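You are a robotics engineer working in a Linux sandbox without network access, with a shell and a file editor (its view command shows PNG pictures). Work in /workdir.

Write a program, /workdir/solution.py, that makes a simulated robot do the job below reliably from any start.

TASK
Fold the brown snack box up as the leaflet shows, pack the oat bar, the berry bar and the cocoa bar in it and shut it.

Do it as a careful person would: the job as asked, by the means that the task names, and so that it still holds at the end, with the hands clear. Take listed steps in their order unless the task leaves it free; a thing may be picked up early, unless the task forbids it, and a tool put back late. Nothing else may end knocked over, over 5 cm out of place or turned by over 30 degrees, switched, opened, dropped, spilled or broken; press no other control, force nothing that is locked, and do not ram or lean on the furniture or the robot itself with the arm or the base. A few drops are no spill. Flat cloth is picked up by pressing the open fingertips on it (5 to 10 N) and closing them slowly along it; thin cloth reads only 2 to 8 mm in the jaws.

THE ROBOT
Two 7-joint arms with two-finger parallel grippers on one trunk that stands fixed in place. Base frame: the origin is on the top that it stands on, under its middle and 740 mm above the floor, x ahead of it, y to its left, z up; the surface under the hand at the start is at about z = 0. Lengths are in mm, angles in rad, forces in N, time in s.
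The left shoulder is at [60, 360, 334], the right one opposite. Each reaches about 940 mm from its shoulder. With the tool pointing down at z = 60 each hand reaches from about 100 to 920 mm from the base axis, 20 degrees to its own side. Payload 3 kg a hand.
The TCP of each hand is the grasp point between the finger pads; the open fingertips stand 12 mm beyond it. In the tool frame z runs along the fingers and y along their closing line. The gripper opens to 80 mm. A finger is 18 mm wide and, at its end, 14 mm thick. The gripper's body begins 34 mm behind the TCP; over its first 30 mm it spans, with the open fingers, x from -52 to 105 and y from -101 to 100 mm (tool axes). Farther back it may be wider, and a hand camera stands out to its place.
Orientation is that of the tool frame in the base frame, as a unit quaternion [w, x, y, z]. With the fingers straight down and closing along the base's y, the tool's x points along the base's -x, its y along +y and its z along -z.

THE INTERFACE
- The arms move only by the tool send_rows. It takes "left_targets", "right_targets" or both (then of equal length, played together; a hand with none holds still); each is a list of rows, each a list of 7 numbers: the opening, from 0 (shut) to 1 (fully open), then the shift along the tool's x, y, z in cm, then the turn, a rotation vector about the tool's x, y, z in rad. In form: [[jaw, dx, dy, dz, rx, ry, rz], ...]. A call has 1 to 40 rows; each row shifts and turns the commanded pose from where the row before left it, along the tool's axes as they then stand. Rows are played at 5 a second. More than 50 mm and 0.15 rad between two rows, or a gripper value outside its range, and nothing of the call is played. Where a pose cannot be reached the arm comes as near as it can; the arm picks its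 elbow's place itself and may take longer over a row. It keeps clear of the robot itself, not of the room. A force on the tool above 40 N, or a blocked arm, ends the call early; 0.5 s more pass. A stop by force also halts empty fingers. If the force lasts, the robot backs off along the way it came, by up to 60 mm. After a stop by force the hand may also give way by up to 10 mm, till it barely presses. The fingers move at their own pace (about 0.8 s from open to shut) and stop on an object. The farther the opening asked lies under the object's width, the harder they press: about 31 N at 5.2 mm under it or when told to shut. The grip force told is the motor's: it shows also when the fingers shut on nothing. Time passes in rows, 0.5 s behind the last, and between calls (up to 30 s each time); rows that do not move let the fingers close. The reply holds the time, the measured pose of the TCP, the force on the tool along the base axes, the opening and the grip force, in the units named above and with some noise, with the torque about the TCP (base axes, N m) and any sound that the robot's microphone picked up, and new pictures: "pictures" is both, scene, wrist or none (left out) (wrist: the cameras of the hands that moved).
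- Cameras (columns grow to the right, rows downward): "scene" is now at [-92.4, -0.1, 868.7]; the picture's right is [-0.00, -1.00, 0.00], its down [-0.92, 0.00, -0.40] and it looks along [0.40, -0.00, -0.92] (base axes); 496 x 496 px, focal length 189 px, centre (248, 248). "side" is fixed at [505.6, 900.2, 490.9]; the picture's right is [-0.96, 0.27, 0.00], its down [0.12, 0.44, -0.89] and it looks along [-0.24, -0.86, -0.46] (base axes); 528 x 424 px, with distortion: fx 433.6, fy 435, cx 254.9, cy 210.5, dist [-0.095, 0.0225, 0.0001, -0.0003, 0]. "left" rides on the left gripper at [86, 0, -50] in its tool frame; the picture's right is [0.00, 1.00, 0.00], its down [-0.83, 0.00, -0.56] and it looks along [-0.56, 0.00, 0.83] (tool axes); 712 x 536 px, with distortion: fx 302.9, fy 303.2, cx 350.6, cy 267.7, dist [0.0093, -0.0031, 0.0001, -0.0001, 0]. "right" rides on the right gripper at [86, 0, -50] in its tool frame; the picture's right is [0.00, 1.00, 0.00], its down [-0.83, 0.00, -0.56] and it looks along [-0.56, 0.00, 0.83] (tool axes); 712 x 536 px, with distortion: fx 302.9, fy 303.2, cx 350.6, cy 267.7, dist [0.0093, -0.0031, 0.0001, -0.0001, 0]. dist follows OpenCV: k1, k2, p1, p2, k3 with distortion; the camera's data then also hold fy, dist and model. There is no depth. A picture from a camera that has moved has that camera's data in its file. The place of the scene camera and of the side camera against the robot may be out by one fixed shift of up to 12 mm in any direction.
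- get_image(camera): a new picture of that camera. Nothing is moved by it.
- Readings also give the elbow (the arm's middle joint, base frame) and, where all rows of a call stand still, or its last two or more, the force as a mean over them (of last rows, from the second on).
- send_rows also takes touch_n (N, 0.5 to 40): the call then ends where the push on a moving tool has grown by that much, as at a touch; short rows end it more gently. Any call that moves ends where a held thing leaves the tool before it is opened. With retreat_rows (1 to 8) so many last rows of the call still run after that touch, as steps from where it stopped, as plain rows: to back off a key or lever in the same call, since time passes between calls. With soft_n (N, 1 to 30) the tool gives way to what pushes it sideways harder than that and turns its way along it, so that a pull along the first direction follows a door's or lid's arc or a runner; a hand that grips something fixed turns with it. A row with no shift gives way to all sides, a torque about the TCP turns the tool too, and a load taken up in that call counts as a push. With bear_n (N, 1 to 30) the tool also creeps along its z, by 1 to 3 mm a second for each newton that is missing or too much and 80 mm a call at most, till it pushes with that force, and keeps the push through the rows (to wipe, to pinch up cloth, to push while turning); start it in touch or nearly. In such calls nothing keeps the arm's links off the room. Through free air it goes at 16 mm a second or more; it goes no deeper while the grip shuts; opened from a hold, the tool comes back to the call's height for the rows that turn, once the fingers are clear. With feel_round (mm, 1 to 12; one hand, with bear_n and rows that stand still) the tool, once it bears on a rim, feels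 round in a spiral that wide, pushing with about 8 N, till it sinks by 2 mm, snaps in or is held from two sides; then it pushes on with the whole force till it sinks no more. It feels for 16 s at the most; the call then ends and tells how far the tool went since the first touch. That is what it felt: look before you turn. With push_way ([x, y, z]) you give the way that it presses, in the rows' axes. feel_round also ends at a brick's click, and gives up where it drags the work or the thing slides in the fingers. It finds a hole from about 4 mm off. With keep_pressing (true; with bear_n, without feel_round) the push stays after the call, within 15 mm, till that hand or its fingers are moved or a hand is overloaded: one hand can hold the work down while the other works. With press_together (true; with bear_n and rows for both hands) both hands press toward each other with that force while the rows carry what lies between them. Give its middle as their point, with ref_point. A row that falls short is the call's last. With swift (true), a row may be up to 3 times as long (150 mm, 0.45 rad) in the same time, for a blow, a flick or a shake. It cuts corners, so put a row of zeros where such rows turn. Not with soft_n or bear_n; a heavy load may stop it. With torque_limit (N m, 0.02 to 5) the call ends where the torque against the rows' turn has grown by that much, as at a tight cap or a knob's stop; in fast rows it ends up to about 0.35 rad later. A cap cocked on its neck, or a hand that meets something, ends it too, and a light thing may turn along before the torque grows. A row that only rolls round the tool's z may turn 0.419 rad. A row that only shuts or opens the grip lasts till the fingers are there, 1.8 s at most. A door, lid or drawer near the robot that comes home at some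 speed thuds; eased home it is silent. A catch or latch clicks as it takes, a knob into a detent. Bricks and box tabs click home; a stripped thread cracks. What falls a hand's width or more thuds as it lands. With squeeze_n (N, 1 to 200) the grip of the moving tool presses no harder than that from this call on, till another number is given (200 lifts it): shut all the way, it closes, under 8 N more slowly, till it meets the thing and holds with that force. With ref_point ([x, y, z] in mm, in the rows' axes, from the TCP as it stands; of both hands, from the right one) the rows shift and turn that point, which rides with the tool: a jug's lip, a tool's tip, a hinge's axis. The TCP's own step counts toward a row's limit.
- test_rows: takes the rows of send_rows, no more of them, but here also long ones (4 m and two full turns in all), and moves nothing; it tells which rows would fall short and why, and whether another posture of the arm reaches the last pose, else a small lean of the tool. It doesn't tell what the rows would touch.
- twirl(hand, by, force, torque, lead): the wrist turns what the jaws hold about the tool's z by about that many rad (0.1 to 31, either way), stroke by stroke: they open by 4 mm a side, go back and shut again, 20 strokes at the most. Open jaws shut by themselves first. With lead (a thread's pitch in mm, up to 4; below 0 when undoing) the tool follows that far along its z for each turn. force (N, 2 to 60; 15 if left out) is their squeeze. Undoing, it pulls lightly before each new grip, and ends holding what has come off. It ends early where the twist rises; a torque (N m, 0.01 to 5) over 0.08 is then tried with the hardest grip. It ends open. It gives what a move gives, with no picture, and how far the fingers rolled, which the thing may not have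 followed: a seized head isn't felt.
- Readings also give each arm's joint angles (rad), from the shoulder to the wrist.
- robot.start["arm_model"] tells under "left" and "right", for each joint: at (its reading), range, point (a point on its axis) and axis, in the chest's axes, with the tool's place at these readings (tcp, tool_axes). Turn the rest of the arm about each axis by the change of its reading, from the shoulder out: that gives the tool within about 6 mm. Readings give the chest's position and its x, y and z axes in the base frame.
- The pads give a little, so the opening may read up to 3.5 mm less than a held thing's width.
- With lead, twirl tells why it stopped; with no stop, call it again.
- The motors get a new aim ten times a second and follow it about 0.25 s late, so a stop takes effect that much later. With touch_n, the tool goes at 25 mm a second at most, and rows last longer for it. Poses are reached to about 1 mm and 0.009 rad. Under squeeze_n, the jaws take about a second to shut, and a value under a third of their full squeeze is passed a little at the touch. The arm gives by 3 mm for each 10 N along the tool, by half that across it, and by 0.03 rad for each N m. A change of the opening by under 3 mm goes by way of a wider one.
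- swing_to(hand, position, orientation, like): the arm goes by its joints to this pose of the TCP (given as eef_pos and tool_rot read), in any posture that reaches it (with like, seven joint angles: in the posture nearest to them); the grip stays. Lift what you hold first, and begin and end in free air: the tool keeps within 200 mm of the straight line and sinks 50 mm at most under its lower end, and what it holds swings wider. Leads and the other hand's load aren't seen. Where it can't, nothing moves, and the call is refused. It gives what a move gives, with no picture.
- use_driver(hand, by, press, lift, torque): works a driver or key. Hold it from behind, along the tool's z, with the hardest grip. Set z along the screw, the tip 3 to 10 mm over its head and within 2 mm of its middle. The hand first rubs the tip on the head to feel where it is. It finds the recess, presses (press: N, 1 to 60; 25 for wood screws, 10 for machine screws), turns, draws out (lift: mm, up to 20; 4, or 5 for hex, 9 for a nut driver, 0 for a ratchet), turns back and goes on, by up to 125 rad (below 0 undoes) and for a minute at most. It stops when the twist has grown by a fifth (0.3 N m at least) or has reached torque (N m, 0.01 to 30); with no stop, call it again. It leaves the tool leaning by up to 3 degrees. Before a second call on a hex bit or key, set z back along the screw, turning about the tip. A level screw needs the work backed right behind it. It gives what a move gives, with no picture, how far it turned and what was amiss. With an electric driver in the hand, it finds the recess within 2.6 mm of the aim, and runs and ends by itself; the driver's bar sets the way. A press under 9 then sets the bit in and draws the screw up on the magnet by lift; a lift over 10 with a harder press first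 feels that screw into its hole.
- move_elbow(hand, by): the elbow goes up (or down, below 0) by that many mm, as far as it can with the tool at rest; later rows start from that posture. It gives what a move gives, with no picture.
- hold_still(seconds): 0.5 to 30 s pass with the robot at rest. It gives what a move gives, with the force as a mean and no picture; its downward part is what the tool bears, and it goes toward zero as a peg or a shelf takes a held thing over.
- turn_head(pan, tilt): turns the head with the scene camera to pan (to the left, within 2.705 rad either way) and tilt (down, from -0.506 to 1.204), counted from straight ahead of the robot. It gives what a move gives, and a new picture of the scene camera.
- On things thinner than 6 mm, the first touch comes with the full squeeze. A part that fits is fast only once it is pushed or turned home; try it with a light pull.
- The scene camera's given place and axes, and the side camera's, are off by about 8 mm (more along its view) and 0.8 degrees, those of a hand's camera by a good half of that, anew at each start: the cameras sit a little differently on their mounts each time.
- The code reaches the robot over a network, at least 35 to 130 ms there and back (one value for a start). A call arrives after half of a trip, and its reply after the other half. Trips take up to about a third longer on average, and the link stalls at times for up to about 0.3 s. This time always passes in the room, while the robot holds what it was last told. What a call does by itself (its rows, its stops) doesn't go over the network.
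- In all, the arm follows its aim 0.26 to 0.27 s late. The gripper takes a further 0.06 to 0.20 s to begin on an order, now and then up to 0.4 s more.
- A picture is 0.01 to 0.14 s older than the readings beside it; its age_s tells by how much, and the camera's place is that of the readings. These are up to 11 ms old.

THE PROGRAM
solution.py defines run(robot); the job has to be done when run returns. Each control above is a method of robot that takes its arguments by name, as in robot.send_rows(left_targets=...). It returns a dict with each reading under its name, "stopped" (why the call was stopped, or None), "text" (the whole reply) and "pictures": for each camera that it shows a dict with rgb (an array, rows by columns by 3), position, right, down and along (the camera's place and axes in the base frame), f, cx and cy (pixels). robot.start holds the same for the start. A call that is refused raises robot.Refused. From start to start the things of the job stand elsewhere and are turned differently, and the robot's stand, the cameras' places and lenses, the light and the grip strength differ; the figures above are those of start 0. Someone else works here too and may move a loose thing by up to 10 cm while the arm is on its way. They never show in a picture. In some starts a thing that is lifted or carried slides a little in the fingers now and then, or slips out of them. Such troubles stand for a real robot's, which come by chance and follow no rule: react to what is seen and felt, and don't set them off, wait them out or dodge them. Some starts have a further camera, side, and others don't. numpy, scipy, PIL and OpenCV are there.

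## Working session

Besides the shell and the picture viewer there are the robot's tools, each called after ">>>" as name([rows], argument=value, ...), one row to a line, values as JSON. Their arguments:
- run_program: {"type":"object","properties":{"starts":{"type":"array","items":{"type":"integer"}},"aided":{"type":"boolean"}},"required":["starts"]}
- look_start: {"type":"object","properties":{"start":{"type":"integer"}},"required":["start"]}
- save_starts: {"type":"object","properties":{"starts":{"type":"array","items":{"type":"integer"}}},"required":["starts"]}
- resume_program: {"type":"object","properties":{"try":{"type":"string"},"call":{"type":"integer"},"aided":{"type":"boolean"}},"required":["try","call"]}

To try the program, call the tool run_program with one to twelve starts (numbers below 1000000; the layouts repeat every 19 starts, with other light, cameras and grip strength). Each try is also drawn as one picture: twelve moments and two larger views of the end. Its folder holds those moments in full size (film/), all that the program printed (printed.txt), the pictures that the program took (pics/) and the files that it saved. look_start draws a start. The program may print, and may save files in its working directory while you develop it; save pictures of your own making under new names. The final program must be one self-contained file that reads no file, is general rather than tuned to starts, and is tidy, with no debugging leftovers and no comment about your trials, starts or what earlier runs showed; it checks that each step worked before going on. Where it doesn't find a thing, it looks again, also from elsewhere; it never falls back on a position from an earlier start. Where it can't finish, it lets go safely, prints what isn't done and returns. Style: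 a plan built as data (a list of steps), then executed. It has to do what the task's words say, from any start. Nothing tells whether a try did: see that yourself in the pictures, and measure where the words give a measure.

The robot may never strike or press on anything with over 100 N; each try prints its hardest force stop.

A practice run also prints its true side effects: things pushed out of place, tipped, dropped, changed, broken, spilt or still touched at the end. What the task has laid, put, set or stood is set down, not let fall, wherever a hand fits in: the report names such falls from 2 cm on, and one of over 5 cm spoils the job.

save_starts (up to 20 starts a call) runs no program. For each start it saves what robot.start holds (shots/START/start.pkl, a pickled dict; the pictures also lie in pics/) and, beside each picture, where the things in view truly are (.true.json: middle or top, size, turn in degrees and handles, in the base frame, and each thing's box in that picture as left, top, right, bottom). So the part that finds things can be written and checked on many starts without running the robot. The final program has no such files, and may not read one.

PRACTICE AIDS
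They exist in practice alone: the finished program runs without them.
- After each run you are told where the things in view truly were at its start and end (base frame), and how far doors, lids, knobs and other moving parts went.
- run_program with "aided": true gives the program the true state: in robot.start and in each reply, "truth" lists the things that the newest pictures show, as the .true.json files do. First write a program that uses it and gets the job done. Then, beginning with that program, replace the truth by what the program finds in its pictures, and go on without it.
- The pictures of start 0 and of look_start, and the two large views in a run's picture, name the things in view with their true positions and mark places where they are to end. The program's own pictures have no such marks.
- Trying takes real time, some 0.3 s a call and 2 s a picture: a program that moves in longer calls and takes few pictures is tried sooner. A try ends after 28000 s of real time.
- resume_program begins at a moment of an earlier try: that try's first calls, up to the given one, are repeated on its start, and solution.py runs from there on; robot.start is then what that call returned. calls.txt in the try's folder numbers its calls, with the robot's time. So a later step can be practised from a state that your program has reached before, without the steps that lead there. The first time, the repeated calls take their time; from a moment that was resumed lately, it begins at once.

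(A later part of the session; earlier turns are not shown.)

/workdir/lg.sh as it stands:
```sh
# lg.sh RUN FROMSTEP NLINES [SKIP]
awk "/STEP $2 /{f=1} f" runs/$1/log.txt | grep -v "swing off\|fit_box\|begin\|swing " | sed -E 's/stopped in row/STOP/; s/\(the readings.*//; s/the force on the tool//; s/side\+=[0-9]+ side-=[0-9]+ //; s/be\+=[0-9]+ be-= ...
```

View /workdir/runs/100_start25/film.png

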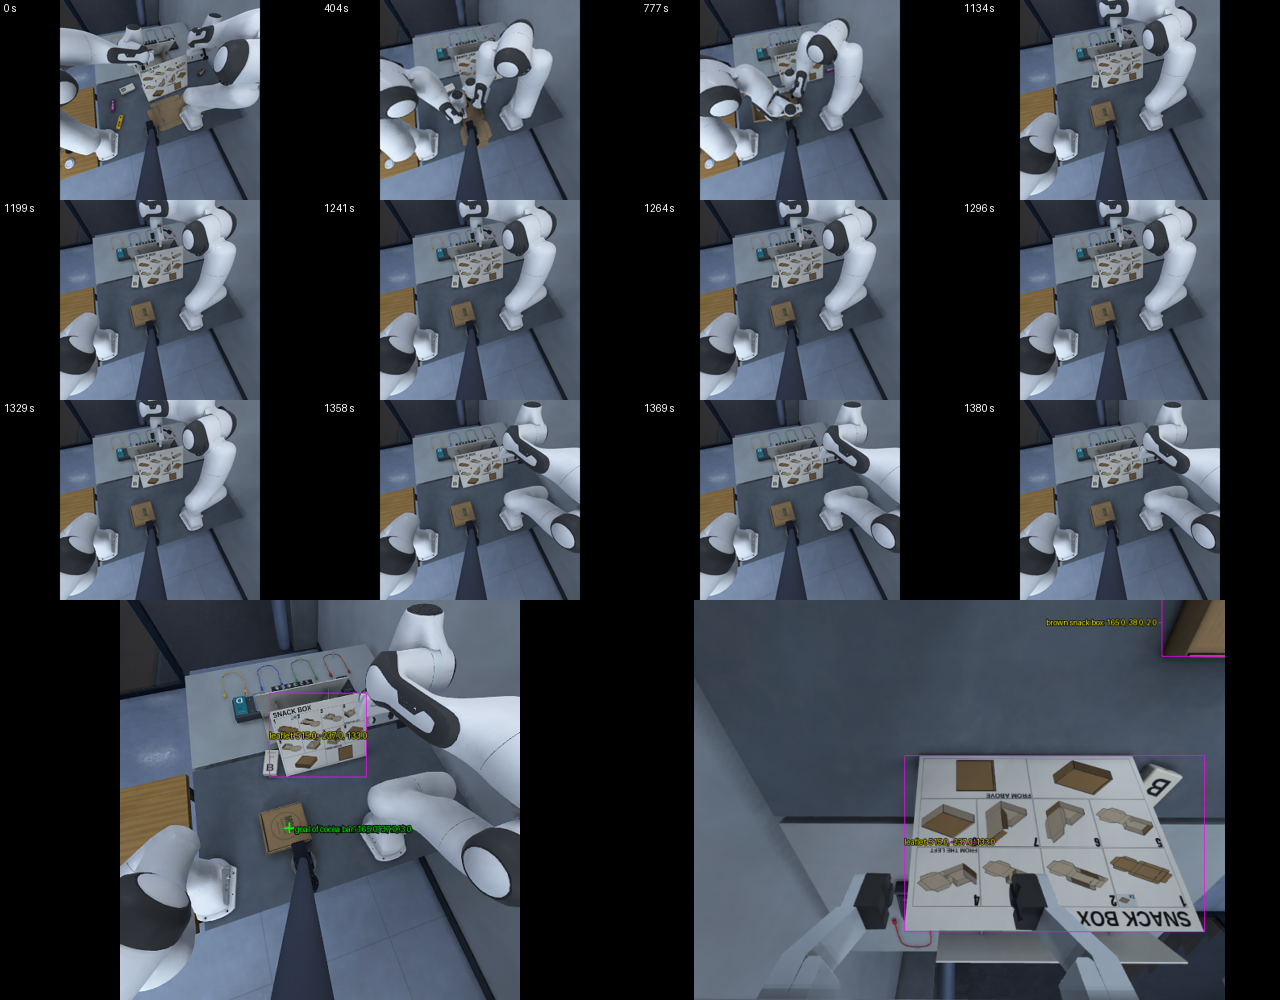

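```bash
cd /workdir; grep -v "high\|park " /tmp/dryall.txt | cut -c1-120 | grep -v "^end" | paste -sd' ' | fold -w 200; cat > looks.py <<'E'
import pickle,cv2,numpy as np
def load(run):
    f=open(f'/workdir/runs/{run}/looks.pkl','rb'); shots={}; calls=[]; step=''
    try:
        while True:
            r=pickle.load(f)
            if r[0]=='shot': shots[r[1]]={'camera':r[2],'pic':r[3],'readings':r[4]}
            else:
                calls.append(dict(zip(('fn','ids','args','out','truth','step','n'),r[1:])))
                for i in r[2]:
                    if i in shots: shots[i].setdefault('step',r[6])
    except (EOFError,pickle.UnpicklingError): pass
    return shots,calls
def pic(s):
    p=dict(s['pic']); p['rgb']=cv2.imdecode(p['rgb'],1); return p
def sheet(ims,cols,name='/workdir/pics/m.png',w=None):
    w=w or 1400//cols; ims=[cv2.resize(i,(w,int(w*i.shape[0]/i.shape[1])),interpolation=cv2.INTER_AREA if i.shape[1]>w else cv2.INTER_CUBIC) for i in ims]; h=max(i.shape[0] for i in ims)
    out=np.zeros((h*((len(ims)+cols-1)//cols),w*cols,3),np.uint8)
    for k,i in enumerate(ims): out[k//cols*h:k//cols*h+i.shape[0],k%cols*w:k%cols*w+w]=i
    cv2.imwrite(name,out[...,::-1])
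def label(im,t): im=np.ascontiguousarray(im); cv2.putText(im,t,(3,14),0,0.45,(255,255,0),1,cv2.LINE_AA); return im
E
python3 - <<'E'
from looks import *
S,C=load('100_start24')
ids=[i for i,s in S.items() if s['camera']=='scene']; print([(i,S[i].get('step','')[:6]) for i in ids])
sel=ids[::3][:20]
sheet([label(pic(S[i])['rgb'][60:330,40:330],f"{i} {S[i].get('step','')}") for i in sel],5)
E
```

```text
===== 0 ===== 1    ! 54 7 pack oat: the oat bar is hard to reach ===== 2    dragged cocoa ===== 3    ! 64 8 pack berry: the berry bar is hard to reach ===== 4 ===== 5 ===== 6 ===== 7 ===== 8    ! 53 8
 pack berry: the berry bar is hard to reach ===== 9 ===== 10    ! 78 8 pack berry: the berry bar is hard to reach ===== 11    ! 66 8 pack berry: the berry bar is hard to reach ===== 12 ===== 13    ! 4
6 7 pack oat: the oat bar is hard to reach ===== 14 ===== 15 ===== 16 ===== 17 ===== 18    dragged cocoa    ! 89 9 pack cocoa: the cocoa bar is hard to reach
[(1, '0 find'), (4, '1 set_'), (6, '1 set_'), (14, '2 cali'), (18, '3 clea'), (22, '3 clea'), (26, '4 clea'), (31, '6 fold'), (34, '6 fold'), (38, '6 fold'), (44, '7 fold'), (48, '8 fold'), (54, '8 fold'), (58, '9 fold'), (64, '10 fol'), (68, '11 fol'), (74, '12 rai'), (88, '13 rol'), (93, '14 rai'), (100, '15 fol'), (107, '16 fol'), (114, '17 fol'), (117, '18 pac'), (122, '19 pac'), (127, '20 pac'), (150, '21 shu'), (154, '22 mak'), (155, '23 put'), (157, '23 put'), (161, '23 put'), (163, '23 put'), (165, '23 put'), (166, '23 put'), (168, '23 put')]
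```

View /workdir/pics/m.png

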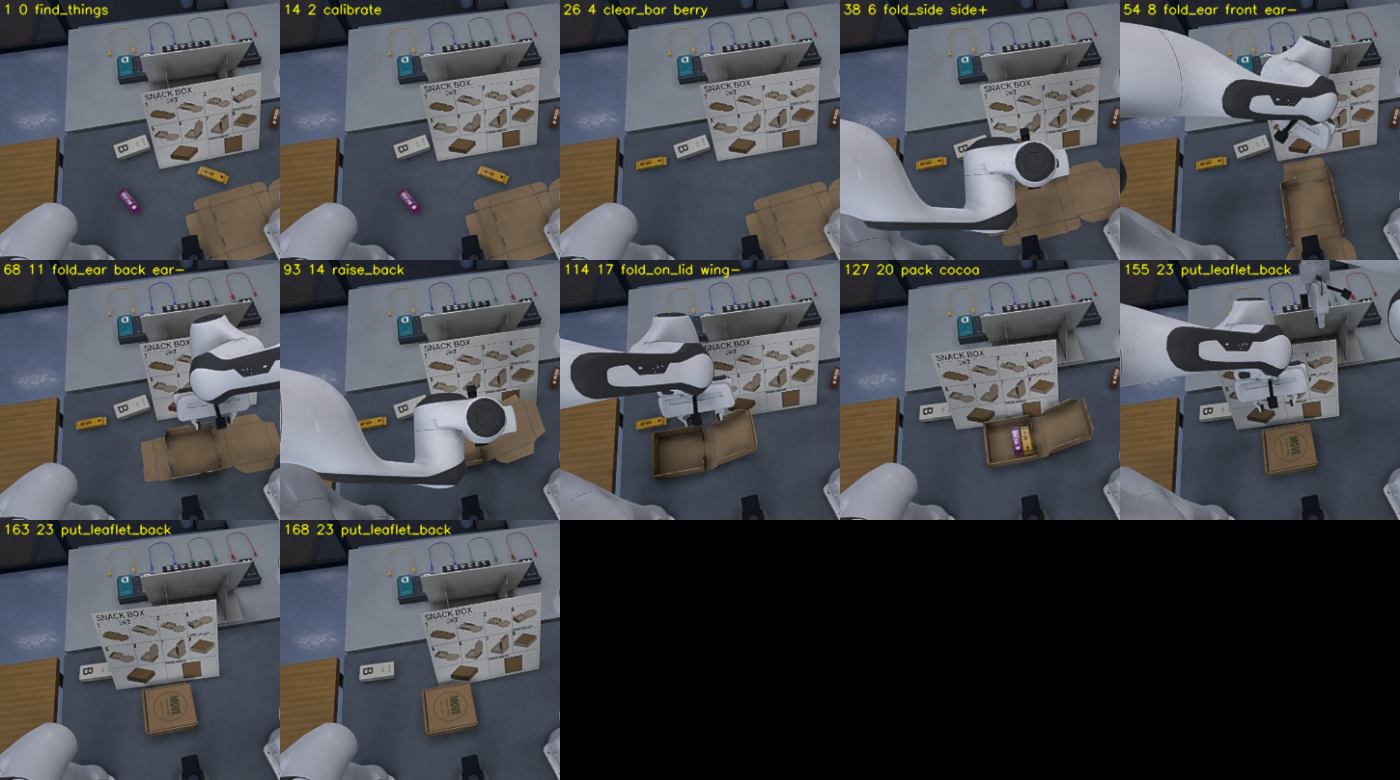

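```bash
cd /workdir; sed -n '/STEP 19 /,/STEP 20 /p' runs/100_start24/log.txt | cut -c1-170 | head -30; python3 - <<'E'
from looks import *
for run in ('100_start24','100_start25','100_start38','100_start22','100_start26'):
    S,C=load(run); last=None
    for i,s in S.items():
        for t in s['readings'].get('truth') or []:
            if t['name'] in('leaflet',):
                c=(t['centre'][:2],t['yaw'])
                if c!=last: print(run,i,c,s.get('step')); last=c
E
```

```text
 573 1018.4 == STEP 19 pack berry real 914 cpu 129
 574 1021.4      swing l [-35.6 495.7 379.6] F [-0.1 -0.1 -0.3] w 79.7
 577 1021.4    find_bar [122, 123, 124] berry [ 430. -530.    0.  180.] 0.0s
 577 1021.4    begin 57 r[430,-530,0,180,0]
 578 1022.9      send_ r [  17.  -412.1  369.4] F [ 0.2  1.2 -0.7] w 51.9
 579 1025.0      swing r [ 117.7 -564.   177.7] F [0.1 0.5 0.4] w 51.9
 580 1025.0    find_bar [125] berry [ 430. -530.    0.  180.] 0.0s
 581 1026.3      send_ r [ 115.9 -563.    59.5] F [ 0.2 -0.2 -0.3] w 51.9
 582 1028.5      send_ r [ 116.5 -563.2   18.1] F [-1.  -0.2 -0.4] w 51.9 touch_n=4
 583 1030.1      send_ r [ 116.5 -563.2   18.2] F [ 0.2  0.1 -0.5] w 35.5 squeeze_n=16
 584 1032.3      send_ r [ 114.  -563.6  177.5] F [ 0.2  0.5 -0.5] w 35.5
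 585 1034.0      swing r [ 147.5 -386.4  178.7] F [-0.6  0.1  0.5] w 35.5
 586 1035.6      swing r [ 100.9 -214.   179.7] F [-0.4  0.9 -1. ] w 35.5
 587 1037.0      swing r [-14.2 -80.7 180.5] F [ 0.8  0.5 -0.7] w 35.5
 588 1038.2      swing r [ -0.2   0.4 180.9] F [-0.5  0.2  0.1] w 35.5
 589 1040.2      send_ r [ 0.3 -0.5 46.4] F [-0.4  0.2 -0.2] w 35.5
 590 1042.2      send_ r [-1.  -0.6 21.3] F [-0.1  0.8 -0.4] w 35.5 touch_n=3
 591 1043.7      send_ r [-0.6 -0.6 20.3] F [-0.1 -0.6  0. ] w 47.4 squeeze_n=200
 592 1044.6      send_ r [-1.3 -1.3 84.1] F [-0.2 -1.1 -0.7] w 47.4
 593 1046.0      send_ r [-1.3 -1.2 83.9] F [-0.6 -0.3 -0.7] w 0.0
 594 1047.2      send_ r [ 2.6 42.9 45.7] F [ 0.  -0.5 -0.5] w 0.0
 595 1048.7      send_ r [ 1.  43.9 23.1] F [-0.4 -0.6 -0.1] w 0.0 touch_n=4
 596 1050.9      send_ r [-2.   8.6 22.4] F [-0.2 -0.4  0.2] w 0.0
 597 1052.1      send_ r [-1.5 12.3 84.3] F [ 0.1 -0.1 -0.3] w 0.0
 597 1052.1    begin 102 r[0]
 598 1054.0      send_ r [-1.3 12.7 84.6] F [-1.   0.8 -1.4] w 79.4
 599 1055.9      swing r [ 58.6   0.3 239.8] F [-0.5 -0.1  0.3] w 79.4
 600 1055.9    fit_box [126]  (310.6,35.6,-0.3) side+=90 side-=89 fe+=90 fe-=90 be+=85 be-=83 front=89 top=88 inner=92 back=29 lid=-2 flap=59 wing+=94 wing-=92 0.0s
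 600 1055.9    find_bar [126] berry [314.  11.   3. 180.] 0.0s
 600 1055.9 == STEP 20 pack cocoa real 940 cpu 130
100_start24 1 ([484.0, -136.0], -88.0) 0 find_things
100_start24 6 ([514.0, -136.0], -90.0) 1 set_leaflet_aside
100_start24 26 ([515.0, -136.0], -90.0) 4 clear_bar berry
100_start24 60 ([517.0, -136.0], -91.0) 10 fold_ear back ear+
100_start24 126 ([498.0, 28.0], -93.0) 19 pack berry
100_start24 152 ([499.0, 27.0], -93.0) 22 make_way_for_leaflet
100_start24 168 ([483.0, -136.0], -88.0) 23 put_leaflet_back
100_start25 1 ([388.0, -236.0], -83.0) 0 find_things
100_start25 6 ([515.0, -237.0], -90.0) 1 set_leaflet_aside
100_start38 1 ([461.0, -100.0], -82.0) 0 find_things
100_start38 6 ([512.0, -102.0], -90.0) 1 set_leaflet_aside
100_start38 46 ([518.0, -101.0], -91.0) 10 fold_ear back ear+
100_start38 114 ([515.0, -180.0], -85.0) 19 pack berry
100_start38 150 ([516.0, -179.0], -85.0) 21 shut
100_start22 6 ([473.0, -60.0], -96.0) 0 find_things
100_start22 18 ([514.0, -60.0], -90.0) 1 set_leaflet_aside
100_start22 57 ([517.0, -60.0], -91.0) 10 fold_ear back ear+
100_start22 163 ([475.0, -62.0], -96.0) 23 put_leaflet_back
100_start26 1 ([405.0, -145.0], -94.0) 0 find_things
100_start26 6 ([514.0, -144.0], -90.0) 1 set_leaflet_aside
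100_start26 50 ([517.0, -144.0], -91.0) 10 fold_ear back ear+
100_start26 147 ([519.0, -145.0], -91.0) 21 shut
```

```bash
cd /workdir; sh lg.sh 100_start25 1 9; sh lg.sh 100_start25 23 12; sh lg.sh 100_start24 22 14; for r in 22 25 26; do sed -n '/STEP 14 /,/STEP 15 /p' runs/100_start$r/log.txt | grep -B3 -A2 TROUBLE | cut -c1-150; done
```

```text
 7 7.2 == STEP 1 set_leaflet_aside real 7 cpu 1
 8 8.7 r [ 196.9 -191.8 369.8] F [-0.1 -0.2 -0.3] w 55.8
 11 11.3 find_leaflet [4, 5] (array([ 388., -236.]), 7.0) 0.0s
 12 15.0 r [306.2 -52.3 248.8] F [ 0. 0.3 -0.2] w 55.8 touch_n=4
 13 16.6 r [306.1 -52.4 248.9] F [-0. -0.4 0.2] w 2.9
 14 20.8 r [430. -67.7 251.1] F [-0.3 0.2 3.5] w 2.9
 15 22.2 r [429.2 -68.1 248.3] F [-0.9 -0.2 -0.2] w 56.0
 16 23.6 r [462.5 -70.8 309.8] F [1.3 0.2 0. ] w 56.0
 17 24.4 r [461.3 -71.9 340. ] F [ 0. -0.8 -0.4] w 56.0
 666 1105.5 == STEP 23 put_leaflet_back real 990 cpu 111
 667 1107.0 r [ 164.8 -416.5 369.9] F [ 0.2 -0.1 0. ] w 55.4
 670 1109.9 find_leaflet [156, 157] (array([ 515., -237.]), 0.0) 0.0s
 671 1112.5 r [ 406.2 -273.4 277.3] F [-0.1 -0.5 -0.1] w 55.4 touch_n=4
 672 1113.9 r [ 439.1 -273.3 337.4] F [-1.1 0.1 -0.5] w 55.4
 677 1120.3 find_leaflet [158, 159, 160] (array([ 515., -237.]), 0.0) 0.0s
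 680 1123.6 find_leaflet [161, 162] (array([ 515., -237.]), 0.0) 0.0s
 681 1126.4 r [ 405.7 -275.7 276.6] F [-1. 0.4 0.2] w 55.4 touch_n=4
 682 1127.8 r [ 439.7 -276.1 336.9] F [ 0.8 0.3 -0.7] w 55.4
 686 1130.8 find_leaflet [163, 164, 165] (array([ 515., -237.]), 0.0) 0.0s
 689 1134.2 find_leaflet [166, 167] (array([ 515., -237.]), 0.0) 0.0s
 690 1136.9 r [ 404.8 -277.1 276. ] F [-0.8 -0.4 0.9] w 55.4 touch_n=4
 663 1136.2 == STEP 22 make_way_for_leaflet real 1018 cpu 134
 665 1140.9 l [-34.8 484.2 379.9] F [-0.1 0.7 -0.7] w 79.9
 668 1148.0 l [102.3 -0.5 54.2] F [ 0.4 -0.9 0.4] w 79.9 touch_n=5
 668 1148.0 !! TROUBLE the left hand was stopped: STOP 2 (left hand): changed by as much as was asked; the commanded pose now lies on the row's line, 
 669 1148.8 l [101.8 -0.9 85.8] F [-0.5 -0.6 0. ] w 79.9
 672 1152.9 l [100. 0.3 51.4] F [-0.2 -0.2 -0.4] w 79.9 touch_n=5
 673 1154.5 l [65.9 -1.3 51.2] F [ 1.6 -0.5 1.8] w 79.9
 674 1155.3 l [71. -0.8 50.6] F [-0.1 -0.8 0.4] w 79.9
 675 1156.3 l [ 72.9 -1.8 118.9] F [-0.4 0.6 -0.4] w 79.9
 678 1158.6 == STEP 23 put_leaflet_back real 1033 cpu 135
 679 1160.0 r [ 53.3 -421.5 370.2] F [-0.2 -0.2 0.5] w 55.8
 682 1163.0 find_leaflet [155, 156] (array([499., 27.]), -3.0) 0.0s
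 683 1164.0 r [ 308.4 -179.2 340. ] F [ 0.2 -0.6 -1.4] w 55.8
 688 1170.0 find_leaflet [157, 158, 159] None 0.0s
 405  673.7      send_ l [ 0.6 87.7 36.4] F [ 1.1 -0.8  0.1] w 9.2
 406  677.3      send_ l [  -2.1 -127.1  183. ] F [ 0.9 -1.4  2.5] w 9.2
 408  691.7      send_ l [ 1.8 90.4 36.3] F [ 0.1 -0.2 -0.5] w 9.3 stopped in row 15 (left hand): the force on the tool passed its limit at 40 N (the 
 408  691.7 !! TROUBLE the left hand was stopped: stopped in row 15 (left hand): the force on the tool passed its limit at 40 N (the readings are from
 409  692.9      send_ l [ 1.8 90.5 36.3] F [0.8 0.3 0.5] w 40.6
 410  693.9      send_ l [ 2.2 89.6 85.9] F [-0.5  0.   0.2] w 40.6
 378  651.7      send_ l [ 0.4 90.  34.8] F [0.9 0.  0.3] w 9.2
 379  655.3      send_ l [  -1.2 -130.   183. ] F [-0.1 -1.7  2.1] w 9.4
 381  669.8      send_ l [ 1.  90.3 34.9] F [-0.6  0.2  0.3] w 9.4 stopped in row 15 (left hand): the force on the tool passed its limit at 40 N (the 
 381  669.8 !! TROUBLE the left hand was stopped: stopped in row 15 (left hand): the force on the tool passed its limit at 40 N (the readings are from
 382  671.0      send_ l [ 0.9 90.3 34.9] F [0.3 0.3 0.2] w 40.3
 383  672.0      send_ l [ 2.2 90.9 83.2] F [ 0.2  0.  -0.2] w 40.3
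 373  651.9      send_ l [29.4 88.2 37.2] F [ 0.   0.3 -1.2] w 9.5
 374  655.6      send_ l [  31.1 -128.2  182.4] F [-0.1 -1.3  1.6] w 9.5
 376  670.0      send_ l [27.6 88.9 36.7] F [ 0.2 -0.1  0.8] w 9.5 stopped in row 15 (left hand): the force on the tool passed its limit at 40 N (the 
 376  670.0 !! TROUBLE the left hand was stopped: stopped in row 15 (left hand): the force on the tool passed its limit at 40 N (the readings are from
 377  671.1      send_ l [27.5 88.7 36.6] F [ 0.4 -0.8  0.3] w 40.2
 378  672.1      send_ l [26.9 89.2 83.9] F [ 0.5  0.5 -0.7] w 40.2
```

```bash
cd /workdir; sh lg.sh 100_start38 21 24 | sed -E 's/fe\+=[0-9]+ fe-=[0-9]+ front=[0-9]+ top=[0-9]+ inner=[0-9]+ //'; echo; sh lg.sh 100_start26 21 32 | sed -E 's/fe\+=[0-9]+ fe-=[0-9]+ front=[0-9]+ top=[0-9]+ inner=[0-9]+ //'; echo;  sh lg.sh 100_start22 21 40 | sed -E 's/fe\+=[0-9]+ fe-=[0-9]+ front=[0-9]+ top=[0-9]+ inner=[0-9]+ //'; grep -h begin runs/100_start{38,26,22}/log.txt | grep "\[-\?[0-9]*,[0-9]*,[0-9]*\]" | tail -0
```

```text
 608 1043.1 == STEP 21 shut real 917 cpu 96
 611 1049.5 l [-34.1 495. 379.8] F [-1.1 0.2 0.5] w 0.1
 615 1054.5 l [ 19.3 107.3 44. ] F [0.4 0.6 0.6] w 0.1
 616 1054.5 (313.7,34.9,-0.1) back=28 lid=-2 flap=58 wing+=95 wing-=91
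 617 1055.6 r [ -0.7 -354.5 59.6] F [-0.2 -1.1 0. ] w 79.6
 618 1055.6 (313.7,34.9,-0.1) back=28 lid=-2 flap=58 wing+=95 wing-=91
 619 1064.0 r [ 3.9 -84.6 73.6] F [-1.4 -0.9 2.3] w 79.7
 620 1064.0 (314.0,35.0,0.0) back=90 lid=46 flap=58 wing+=95 wing-=91
 621 1065.7 l [ 18.9 150.5 136.5] F [0.9 0.3 0.5] w 0.1
 622 1065.7 (314.2,35.0,0.0) back=90 lid=46 flap=58 wing+=95 wing-=91
 623 1067.4 r [ 1.6 -70. 65.7] F [-0.8 -1.1 0. ] w 79.6
 624 1067.4 (312.4,41.8,0.2) back=90 lid=60 flap=58 wing+=95 wing-=91
 627 1068.8 l [ 21.7 97.8 138.3] F [-0.4 -0.1 0.4] w 0.1
 628 1068.8 (312.0,42.0,0.0) back=90 lid=60 flap=58 wing+=95 wing-=91
 629 1071.1 l [ 20.4 82.5 119.2] F [-0.7 2.6 0.5] w 0.1
 630 1071.1 (313.0,41.0,0.0) back=89 lid=62 flap=94 wing+=95 wing-=91
 631 1074.2 l [19. 90. 63.6] F [ 0.7 0.4 -0.2] w 0.1
 632 1074.2 (312.0,38.0,0.0) back=86 lid=68 flap=69 wing+=94 wing-=91
 633 1076.2 r [ 4.3 -71.9 65.9] F [-0.2 0. 0.9] w 79.7 STOP 6 (right hand): passed its limit at 46 N 
 633 1076.2 !! TROUBLE the right hand was stopped: STOP 6 (right hand): passed its limit at 46 N 
 634 1077.0 l [20.1 95.8 83. ] F [ 1.5 1. -0.9] w 0.1
 635 1077.0 (313.0,39.0,0.0) back=90 lid=64 flap=50 wing+=94 wing-=91
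 636 1077.9 r [ 4.4 -72.4 85.4] F [ 1.1 -0.1 0.2] w 79.8
 637 1077.9 (314.0,41.0,0.0) back=84 lid=60 flap=53 wing+=94 wing-=91

 613 1064.5 == STEP 21 shut real 942 cpu 102
 616 1071.1 l [-28.4 491.2 379.8] F [ 0.4 -0.2 0.4] w 0.2
 620 1076.1 l [ 21.1 108.2 45.4] F [-0.3 -1.1 0.6] w 0.2
 621 1076.1 (311.4,38.6,0.3) back=29 lid=-2 flap=58 wing+=92 wing-=93
 622 1077.3 r [ 2.1 -356.9 59.2] F [-1.4 0.6 0.6] w 79.8
 623 1077.3 (311.4,38.6,0.3) back=29 lid=-2 flap=58 wing+=92 wing-=93
 624 1085.9 r [ 3.1 -81.7 75.9] F [-0.3 -0.1 1.6] w 79.8
 625 1085.9 (311.4,39.4,0.3) back=90 lid=46 flap=58 wing+=92 wing-=93
 626 1087.9 l [ 21.8 156.3 136.2] F [ 0.3 0.2 -0.7] w 0.2
 627 1087.9 (311.4,39.6,0.3) back=90 lid=46 flap=58 wing+=92 wing-=93
 628 1089.3 r [ 2.7 -69.2 64.7] F [ 0.8 -0.4 1. ] w 79.7
 629 1089.3 (311.4,42.6,0.3) back=90 lid=62 flap=58 wing+=92 wing-=93
 632 1090.8 l [ 20.5 99.1 131.9] F [ 0. 0.4 -0.4] w 0.2
 633 1090.8 (311.0,43.0,0.0) back=90 lid=62 flap=58 wing+=92 wing-=93
 634 1093.2 l [ 18.5 81. 112.9] F [1.2 3.5 0.8] w 0.2
 635 1093.2 (311.0,42.0,1.0) back=88 lid=66 flap=102 wing+=92 wing-=93
 636 1096.4 l [18.1 90.8 63.6] F [0.2 0.1 0.5] w 0.2
 637 1096.4 (311.0,42.0,0.0) back=86 lid=68 flap=62 wing+=92 wing-=93
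 638 1098.2 r [ 3.3 -69.8 64.8] F [ -9.5 -15.5 28.4] w 80.2
 639 1098.2 (312.0,42.0,0.0) back=90 lid=66 flap=58 wing+=92 wing-=93
 640 1099.8 l [ 18.8 109.3 69.1] F [-0.5 7.3 -0.1] w 0.2
 641 1099.8 (312.0,42.0,0.0) back=89 lid=77 flap=-3 wing+=92 wing-=93
 642 1101.6 r [ 3.6 -65.1 46.7] F [-0.8 -1.8 9.4] w 79.7
 643 1101.6 (312.0,43.0,0.0) back=90 lid=86 flap=-49 wing+=92 wing-=93
 644 1102.8 l [ 17.8 105.8 122.1] F [0. 0.1 0.4] w 0.2
 645 1102.8 (312.0,43.0,0.0) back=90 lid=88 flap=-14 wing+=92 wing-=93
 647 1107.5 r [ 5.5 -95.2 155.6] F [-0.2 0.2 0.9] w 79.9
 648 1107.5 (312.2,42.7,0.1) back=86 lid=80 flap=-7 wing+=92 wing-=93
 653 1115.8 r [ 53.1 -44.7 249.5] F [-0.4 -0.5 0. ] w 39.8
 656 1123.6 !! TROUBLE the box is not where it was
 657 1125.2 r [-69. 87.7 84.8] F [ 0.5 -0.1 0.3] w 80.1
 662 1136.1 l [101.5 465.8 379.7] F [ 0.2 -0.4 0. ] w 40.0

 643 1073.4 == STEP 21 shut real 950 cpu 96
 646 1079.7 l [-30.9 491.7 380.2] F [-0.5 0.3 0.2] w 0.2
 650 1084.5 l [ 19.6 109. 45.3] F [-0.4 0.1 0.5] w 0.2
 651 1084.5 (310.7,38.1,-0.1) back=29 lid=-2 flap=59 wing+=95 wing-=92
 652 1085.6 r [ 0.9 -355.8 61.4] F [0.1 0. 0.2] w 79.9
 653 1085.6 (310.7,38.1,-0.1) back=29 lid=-2 flap=59 wing+=95 wing-=92
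 654 1093.9 r [ 1.6 -82.9 74.5] F [-0.6 -0.2 1.7] w 80.0
 655 1093.9 (311.0,39.0,0.0) back=90 lid=46 flap=59 wing+=95 wing-=92
 656 1095.6 l [ 19.1 151.5 133.7] F [-0.4 -0.8 -1.4] w 0.2
 657 1095.6 (310.9,38.7,0.1) back=90 lid=47 flap=59 wing+=95 wing-=92
 658 1096.9 r [ 2.6 -69.3 63.5] F [-0.6 -0.2 1. ] w 80.0
 659 1096.9 (311.4,43.4,0.3) back=90 lid=63 flap=59 wing+=95 wing-=92
 662 1098.1 l [ 19.7 99.4 131.3] F [-0.2 0.2 0.2] w 0.2
 663 1098.1 (311.0,43.0,0.0) back=90 lid=63 flap=59 wing+=95 wing-=92
 664 1100.4 l [ 20.8 82.6 112. ] F [0.6 3.2 0.7] w 0.2
 665 1100.4 (311.0,43.0,0.0) back=88 lid=66 flap=98 wing+=95 wing-=92
 666 1103.5 l [21.6 90.8 64.7] F [-0.4 1.3 1.2] w 0.2
 667 1103.5 (312.0,40.0,0.0) back=86 lid=83 flap=91 wing+=94 wing-=92
 668 1105.2 r [ 3.1 -65.8 54.6] F [ 0.8 -4.9 2.7] w 80.0
 669 1105.2 (312.0,44.0,0.0) back=86 lid=83 flap=101 wing+=94 wing-=92
 670 1106.5 l [ 20.3 104.9 70.7] F [ 0.6 -0.6 -0.3] w 0.2
 671 1106.5 (311.0,46.0,0.0) back=86 lid=83 flap=91 wing+=94 wing-=92
 672 1108.1 r [ 2.6 -63. 41.9] F [0.9 0.3 1. ] w 79.8
 673 1108.1 (311.0,46.0,0.0) back=87 lid=93 flap=87 wing+=94 wing-=92
 674 1109.3 l [ 20.9 106.5 119.6] F [ 0.2 -0.6 1. ] w 0.2
 675 1109.3 (311.0,46.0,0.0) back=87 lid=93 flap=87 wing+=94 wing-=91
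 677 1113.1 r [ 3.7 -93.1 151.3] F [ 0.2 -0. -0.1] w 79.7
 678 1113.1 (311.0,46.0,0.0) back=87 lid=93 flap=87 wing+=94 wing-=91
 682 1118.4 == STEP 22 make_way_for_leaflet real 1003 cpu 98
 684 1122.8 l [-28.2 483.9 380.2] F [ 0.8 0.2 -0.1] w 80.1
 688 1130.7 l [102.2 0.2 49.9] F [ 0.6 -0.3 -0.3] w 80.1 touch_n=5
 689 1133.1 l [37. -0.1 53.3] F [ 1.9 -0. 1.2] w 80.1
 690 1133.9 l [42.4 -0.4 51.4] F [-0.3 -0.1 -0.5] w 80.1
 691 1134.9 l [ 43.1 -0. 120.1] F [ 0.3 -1.2 -0.2] w 80.1
 694 1137.2 == STEP 23 put_leaflet_back real 1018 cpu 99
 695 1138.7 l [ 56.8 -1. 249.5] F [ 0.2 0.2 -0.7] w 55.9
 699 1143.2 find_leaflet [161, 162] (array([517., -60.]), -1.0) 0.0s
 700 1146.8 l [ 302.8 -107.1 248.8] F [ 0.1 -0.2 -0.1] w 55.9 touch_n=4
 701 1148.0 l [ 302.8 -106.8 248.3] F [ 0.2 0.9 -0.5] w 2.9
 702 1150.2 l [ 260.5 -112.4 249.2] F [ 0. 0.4 -1.3] w 2.9
```

```bash
cd /workdir; for r in 24 25; do sed -n '/STEP 8 /,/STEP 9 /p' runs/100_start$r/log.txt | grep -B12 -A1 TROUBLE | grep -v "swing\|fit_box" | sed -E 's/ +/ /g' | cut -c1-140; done;  sed -n '/STEP 16 /,/STEP 17 /p' runs/100_start26/log.txt | grep -B9 -A1 TROUBLE | sed -E 's/ +/ /g'| cut -c1-140;  sed -n '/STEP 17 /,/STEP 18 /p' runs/100_start25/log.txt | grep -B6 -A0 TROUBLE | sed -E 's/ +/ /g'| cut -c1-140; grep -h "passed its limit" runs/09[02]*/log.txt | grep -v TROUBLE | sed -E 's/ +/ /g'| cut -c1-150 | grep "send_ l.*right hand\|send_ r.*left hand"
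```

```text
 184 357.5 begin 19 l[210,12] bo19
 185 364.9 send_ l [-17.4 0. 249.3] F [ 0.3 -0.7 0.8] w 0.0
 186 367.5 begin 21 r[50,115,0,0] ea21
 190 371.5 send_ r [ 51.2 115. 21.8] F [0.5 0.5 1.1] w 79.5
 191 373.7 send_ r [ 50.4 114.9 15.2] F [ 0.7 -1.1 5.8] w 79.5 bear_n=7
 192 374.5 send_ r [ 50.4 114.9 15.1] F [ 1.7 -2.3 9. ] w 79.5
 193 375.8 send_ r [ 50.3 114.9 15.1] F [ 2.8 -2.5 11.4] w 79.5 bear_n=14
 194 377.2 send_ l [-120.9 133.5 27.6] F [ 0.3 -0. 0. ] w 0.0
 195 380.5 send_ l [-60.1 120. 29. ] F [-0.7 1.7 0.5] w 0.0 stopped in row 14 (right hand): the force on the tool passed its limit at 40 N (
 195 380.5 !! TROUBLE the left hand was stopped: stopped in row 14 (right hand): the force on the tool passed its limit at 40 N (the reading
 196 381.5 send_ l [-60.8 119.8 84.8] F [-0.3 -0.7 0.3] w 0.0
 177 324.4 begin 30 l[180,12]
 178 331.4 send_ l [-16.8 -0.7 249.3] F [ 0.3 -0.2 -0.3] w 0.0
 179 334.5 begin 27 r[50,50,0,0]
 183 338.3 send_ r [49.1 51.3 22.4] F [ 0.2 -0. 0.2] w 79.9
 184 340.5 send_ r [49. 51.2 15.4] F [ 1.7 -1.6 6.9] w 79.9 bear_n=7
 185 341.3 send_ r [49. 51.2 15.3] F [ 2.2 -1.7 8.8] w 79.9
 186 342.7 send_ r [48.9 51.2 15.3] F [ 2.7 -3. 12.7] w 79.9 bear_n=14
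 187 344.3 send_ l [-123.8 133.7 25.9] F [ 0.9 0.4 -0.2] w 0.0
 188 350.1 send_ l [-50.9 68.4 33.4] F [0. 1.2 1.3] w 0.0 stopped in row 25 (right hand): the force on the tool passed its limit at 57 N (th
 188 350.1 !! TROUBLE the left hand was stopped: stopped in row 25 (right hand): the force on the tool passed its limit at 57 N (the reading
 189 351.1 send_ l [-51.3 69.4 85.2] F [ 0.4 -0.3 -0.4] w 0.0
 451 783.5 send_ r [ 134.9 -270.6 13.5] F [-1.7 0. 5.6] w 0.1 bear_n=3
 452 785.7 send_ r [ 127.2 -270.4 13.7] F [14.9 -2.1 2. ] w 0.1 bear_n=17
 453 787.6 send_ r [ 116.7 -270.7 35.1] F [ 8.5 -2.4 2.6] w 0.1 bear_n=17
 454 788.4 send_ r [ 135.9 -271.3 38.5] F [0.8 0.1 0. ] w 0.1
 455 789.4 send_ r [ 135.5 -271.6 17.1] F [-0.4 0.5 -0.5] w 0.1
 456 791.4 send_ r [ 135.6 -271.3 13.4] F [ 0.7 -0.5 3.8] w 0.1 bear_n=3
 457 793.6 send_ r [ 125.3 -271.5 15.9] F [19.2 -3.5 5.6] w 0.1 bear_n=17
 458 795.7 send_ r [ 109. -271.3 35.7] F [ 5.8 -1.1 0.3] w 0.1 bear_n=17
 459 797.6 send_ r [ 88.8 -271.5 45.7] F [ 2. 0.6 -0.1] w 0.1 stopped in row 7 (left hand): the force on the tool passed its limit at 40 N (
 459 797.6 !! TROUBLE the right hand was stopped: stopped in row 7 (left hand): the force on the tool passed its limit at 40 N (the readings
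 460 798.5 send_ r [ 89.2 -271.9 87.6] F [ 0.9 -0.3 0. ] w 0.1
 474 816.0 begin 24 l[89,-50,90,1]
 475 818.4 send_ l [ 29.3 -179.8 249.4] F [ 0.2 -0.7 -0.4] w 39.8
 476 820.3 swing l [ 88.4 -50. 85.2] F [-0.3 1.1 0.6] w 39.8
 476 820.3 swing off [0.18, -0.0, -0.18, 0.0, 0.02, -0.0, -0.02]
 477 820.3 fit_box [104] (227.9,192.0,0.0) side+=90 side-=89 fe+=90 fe-=90 be+=86 be-=83 front=89 top=86 inner=93 back=29 lid=-2 flap=57 win
 478 821.7 send_ l [ 90.3 -48.7 38.4] F [0.2 0.2 1.1] w 39.8 stopped in row 2 (left hand): the force on the tool passed its limit at 40 N (t
 478 821.7 !! TROUBLE the left hand was stopped: stopped in row 2 (left hand): the force on the tool passed its limit at 40 N (the readings 
--
 485 829.9 send_ l [ -69.5 -198.1 249.3] F [-0.5 0. 0. ] w 39.6
 486 832.1 swing l [ 88.8 -50.5 84.8] F [-0.5 0. 0.7] w 39.6
 486 832.1 swing off [0.28, 0.0, -0.28, -0.0, 0.0, 0.0, 0.0]
 487 832.1 fit_box [107] (227.9,192.0,0.0) side+=90 side-=89 fe+=90 fe-=90 be+=86 be-=83 front=89 top=86 inner=93 back=29 lid=-2 flap=57 win
 488 833.3 send_ l [ 89.3 -49.5 37.9] F [1.5 0.3 7. ] w 39.6
 489 834.2 send_ l [ 89.3 -49.4 37.9] F [ 0. -0.6 1.2] w 30.8 stopped in row 1 (left hand): the force on the tool passed its limit at 40 N (
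 489 834.2 !! TROUBLE the left hand was stopped: stopped in row 1 (left hand): the force on the tool passed its limit at 40 N (the readings 
 348 613.3 send_ l [-49.2 87.1 28. ] F [ 1.2 -0.6 0.3] w 0.0 stopped in row 16 (right hand): the force on the tool passed its limit at 40 N (the readi
```

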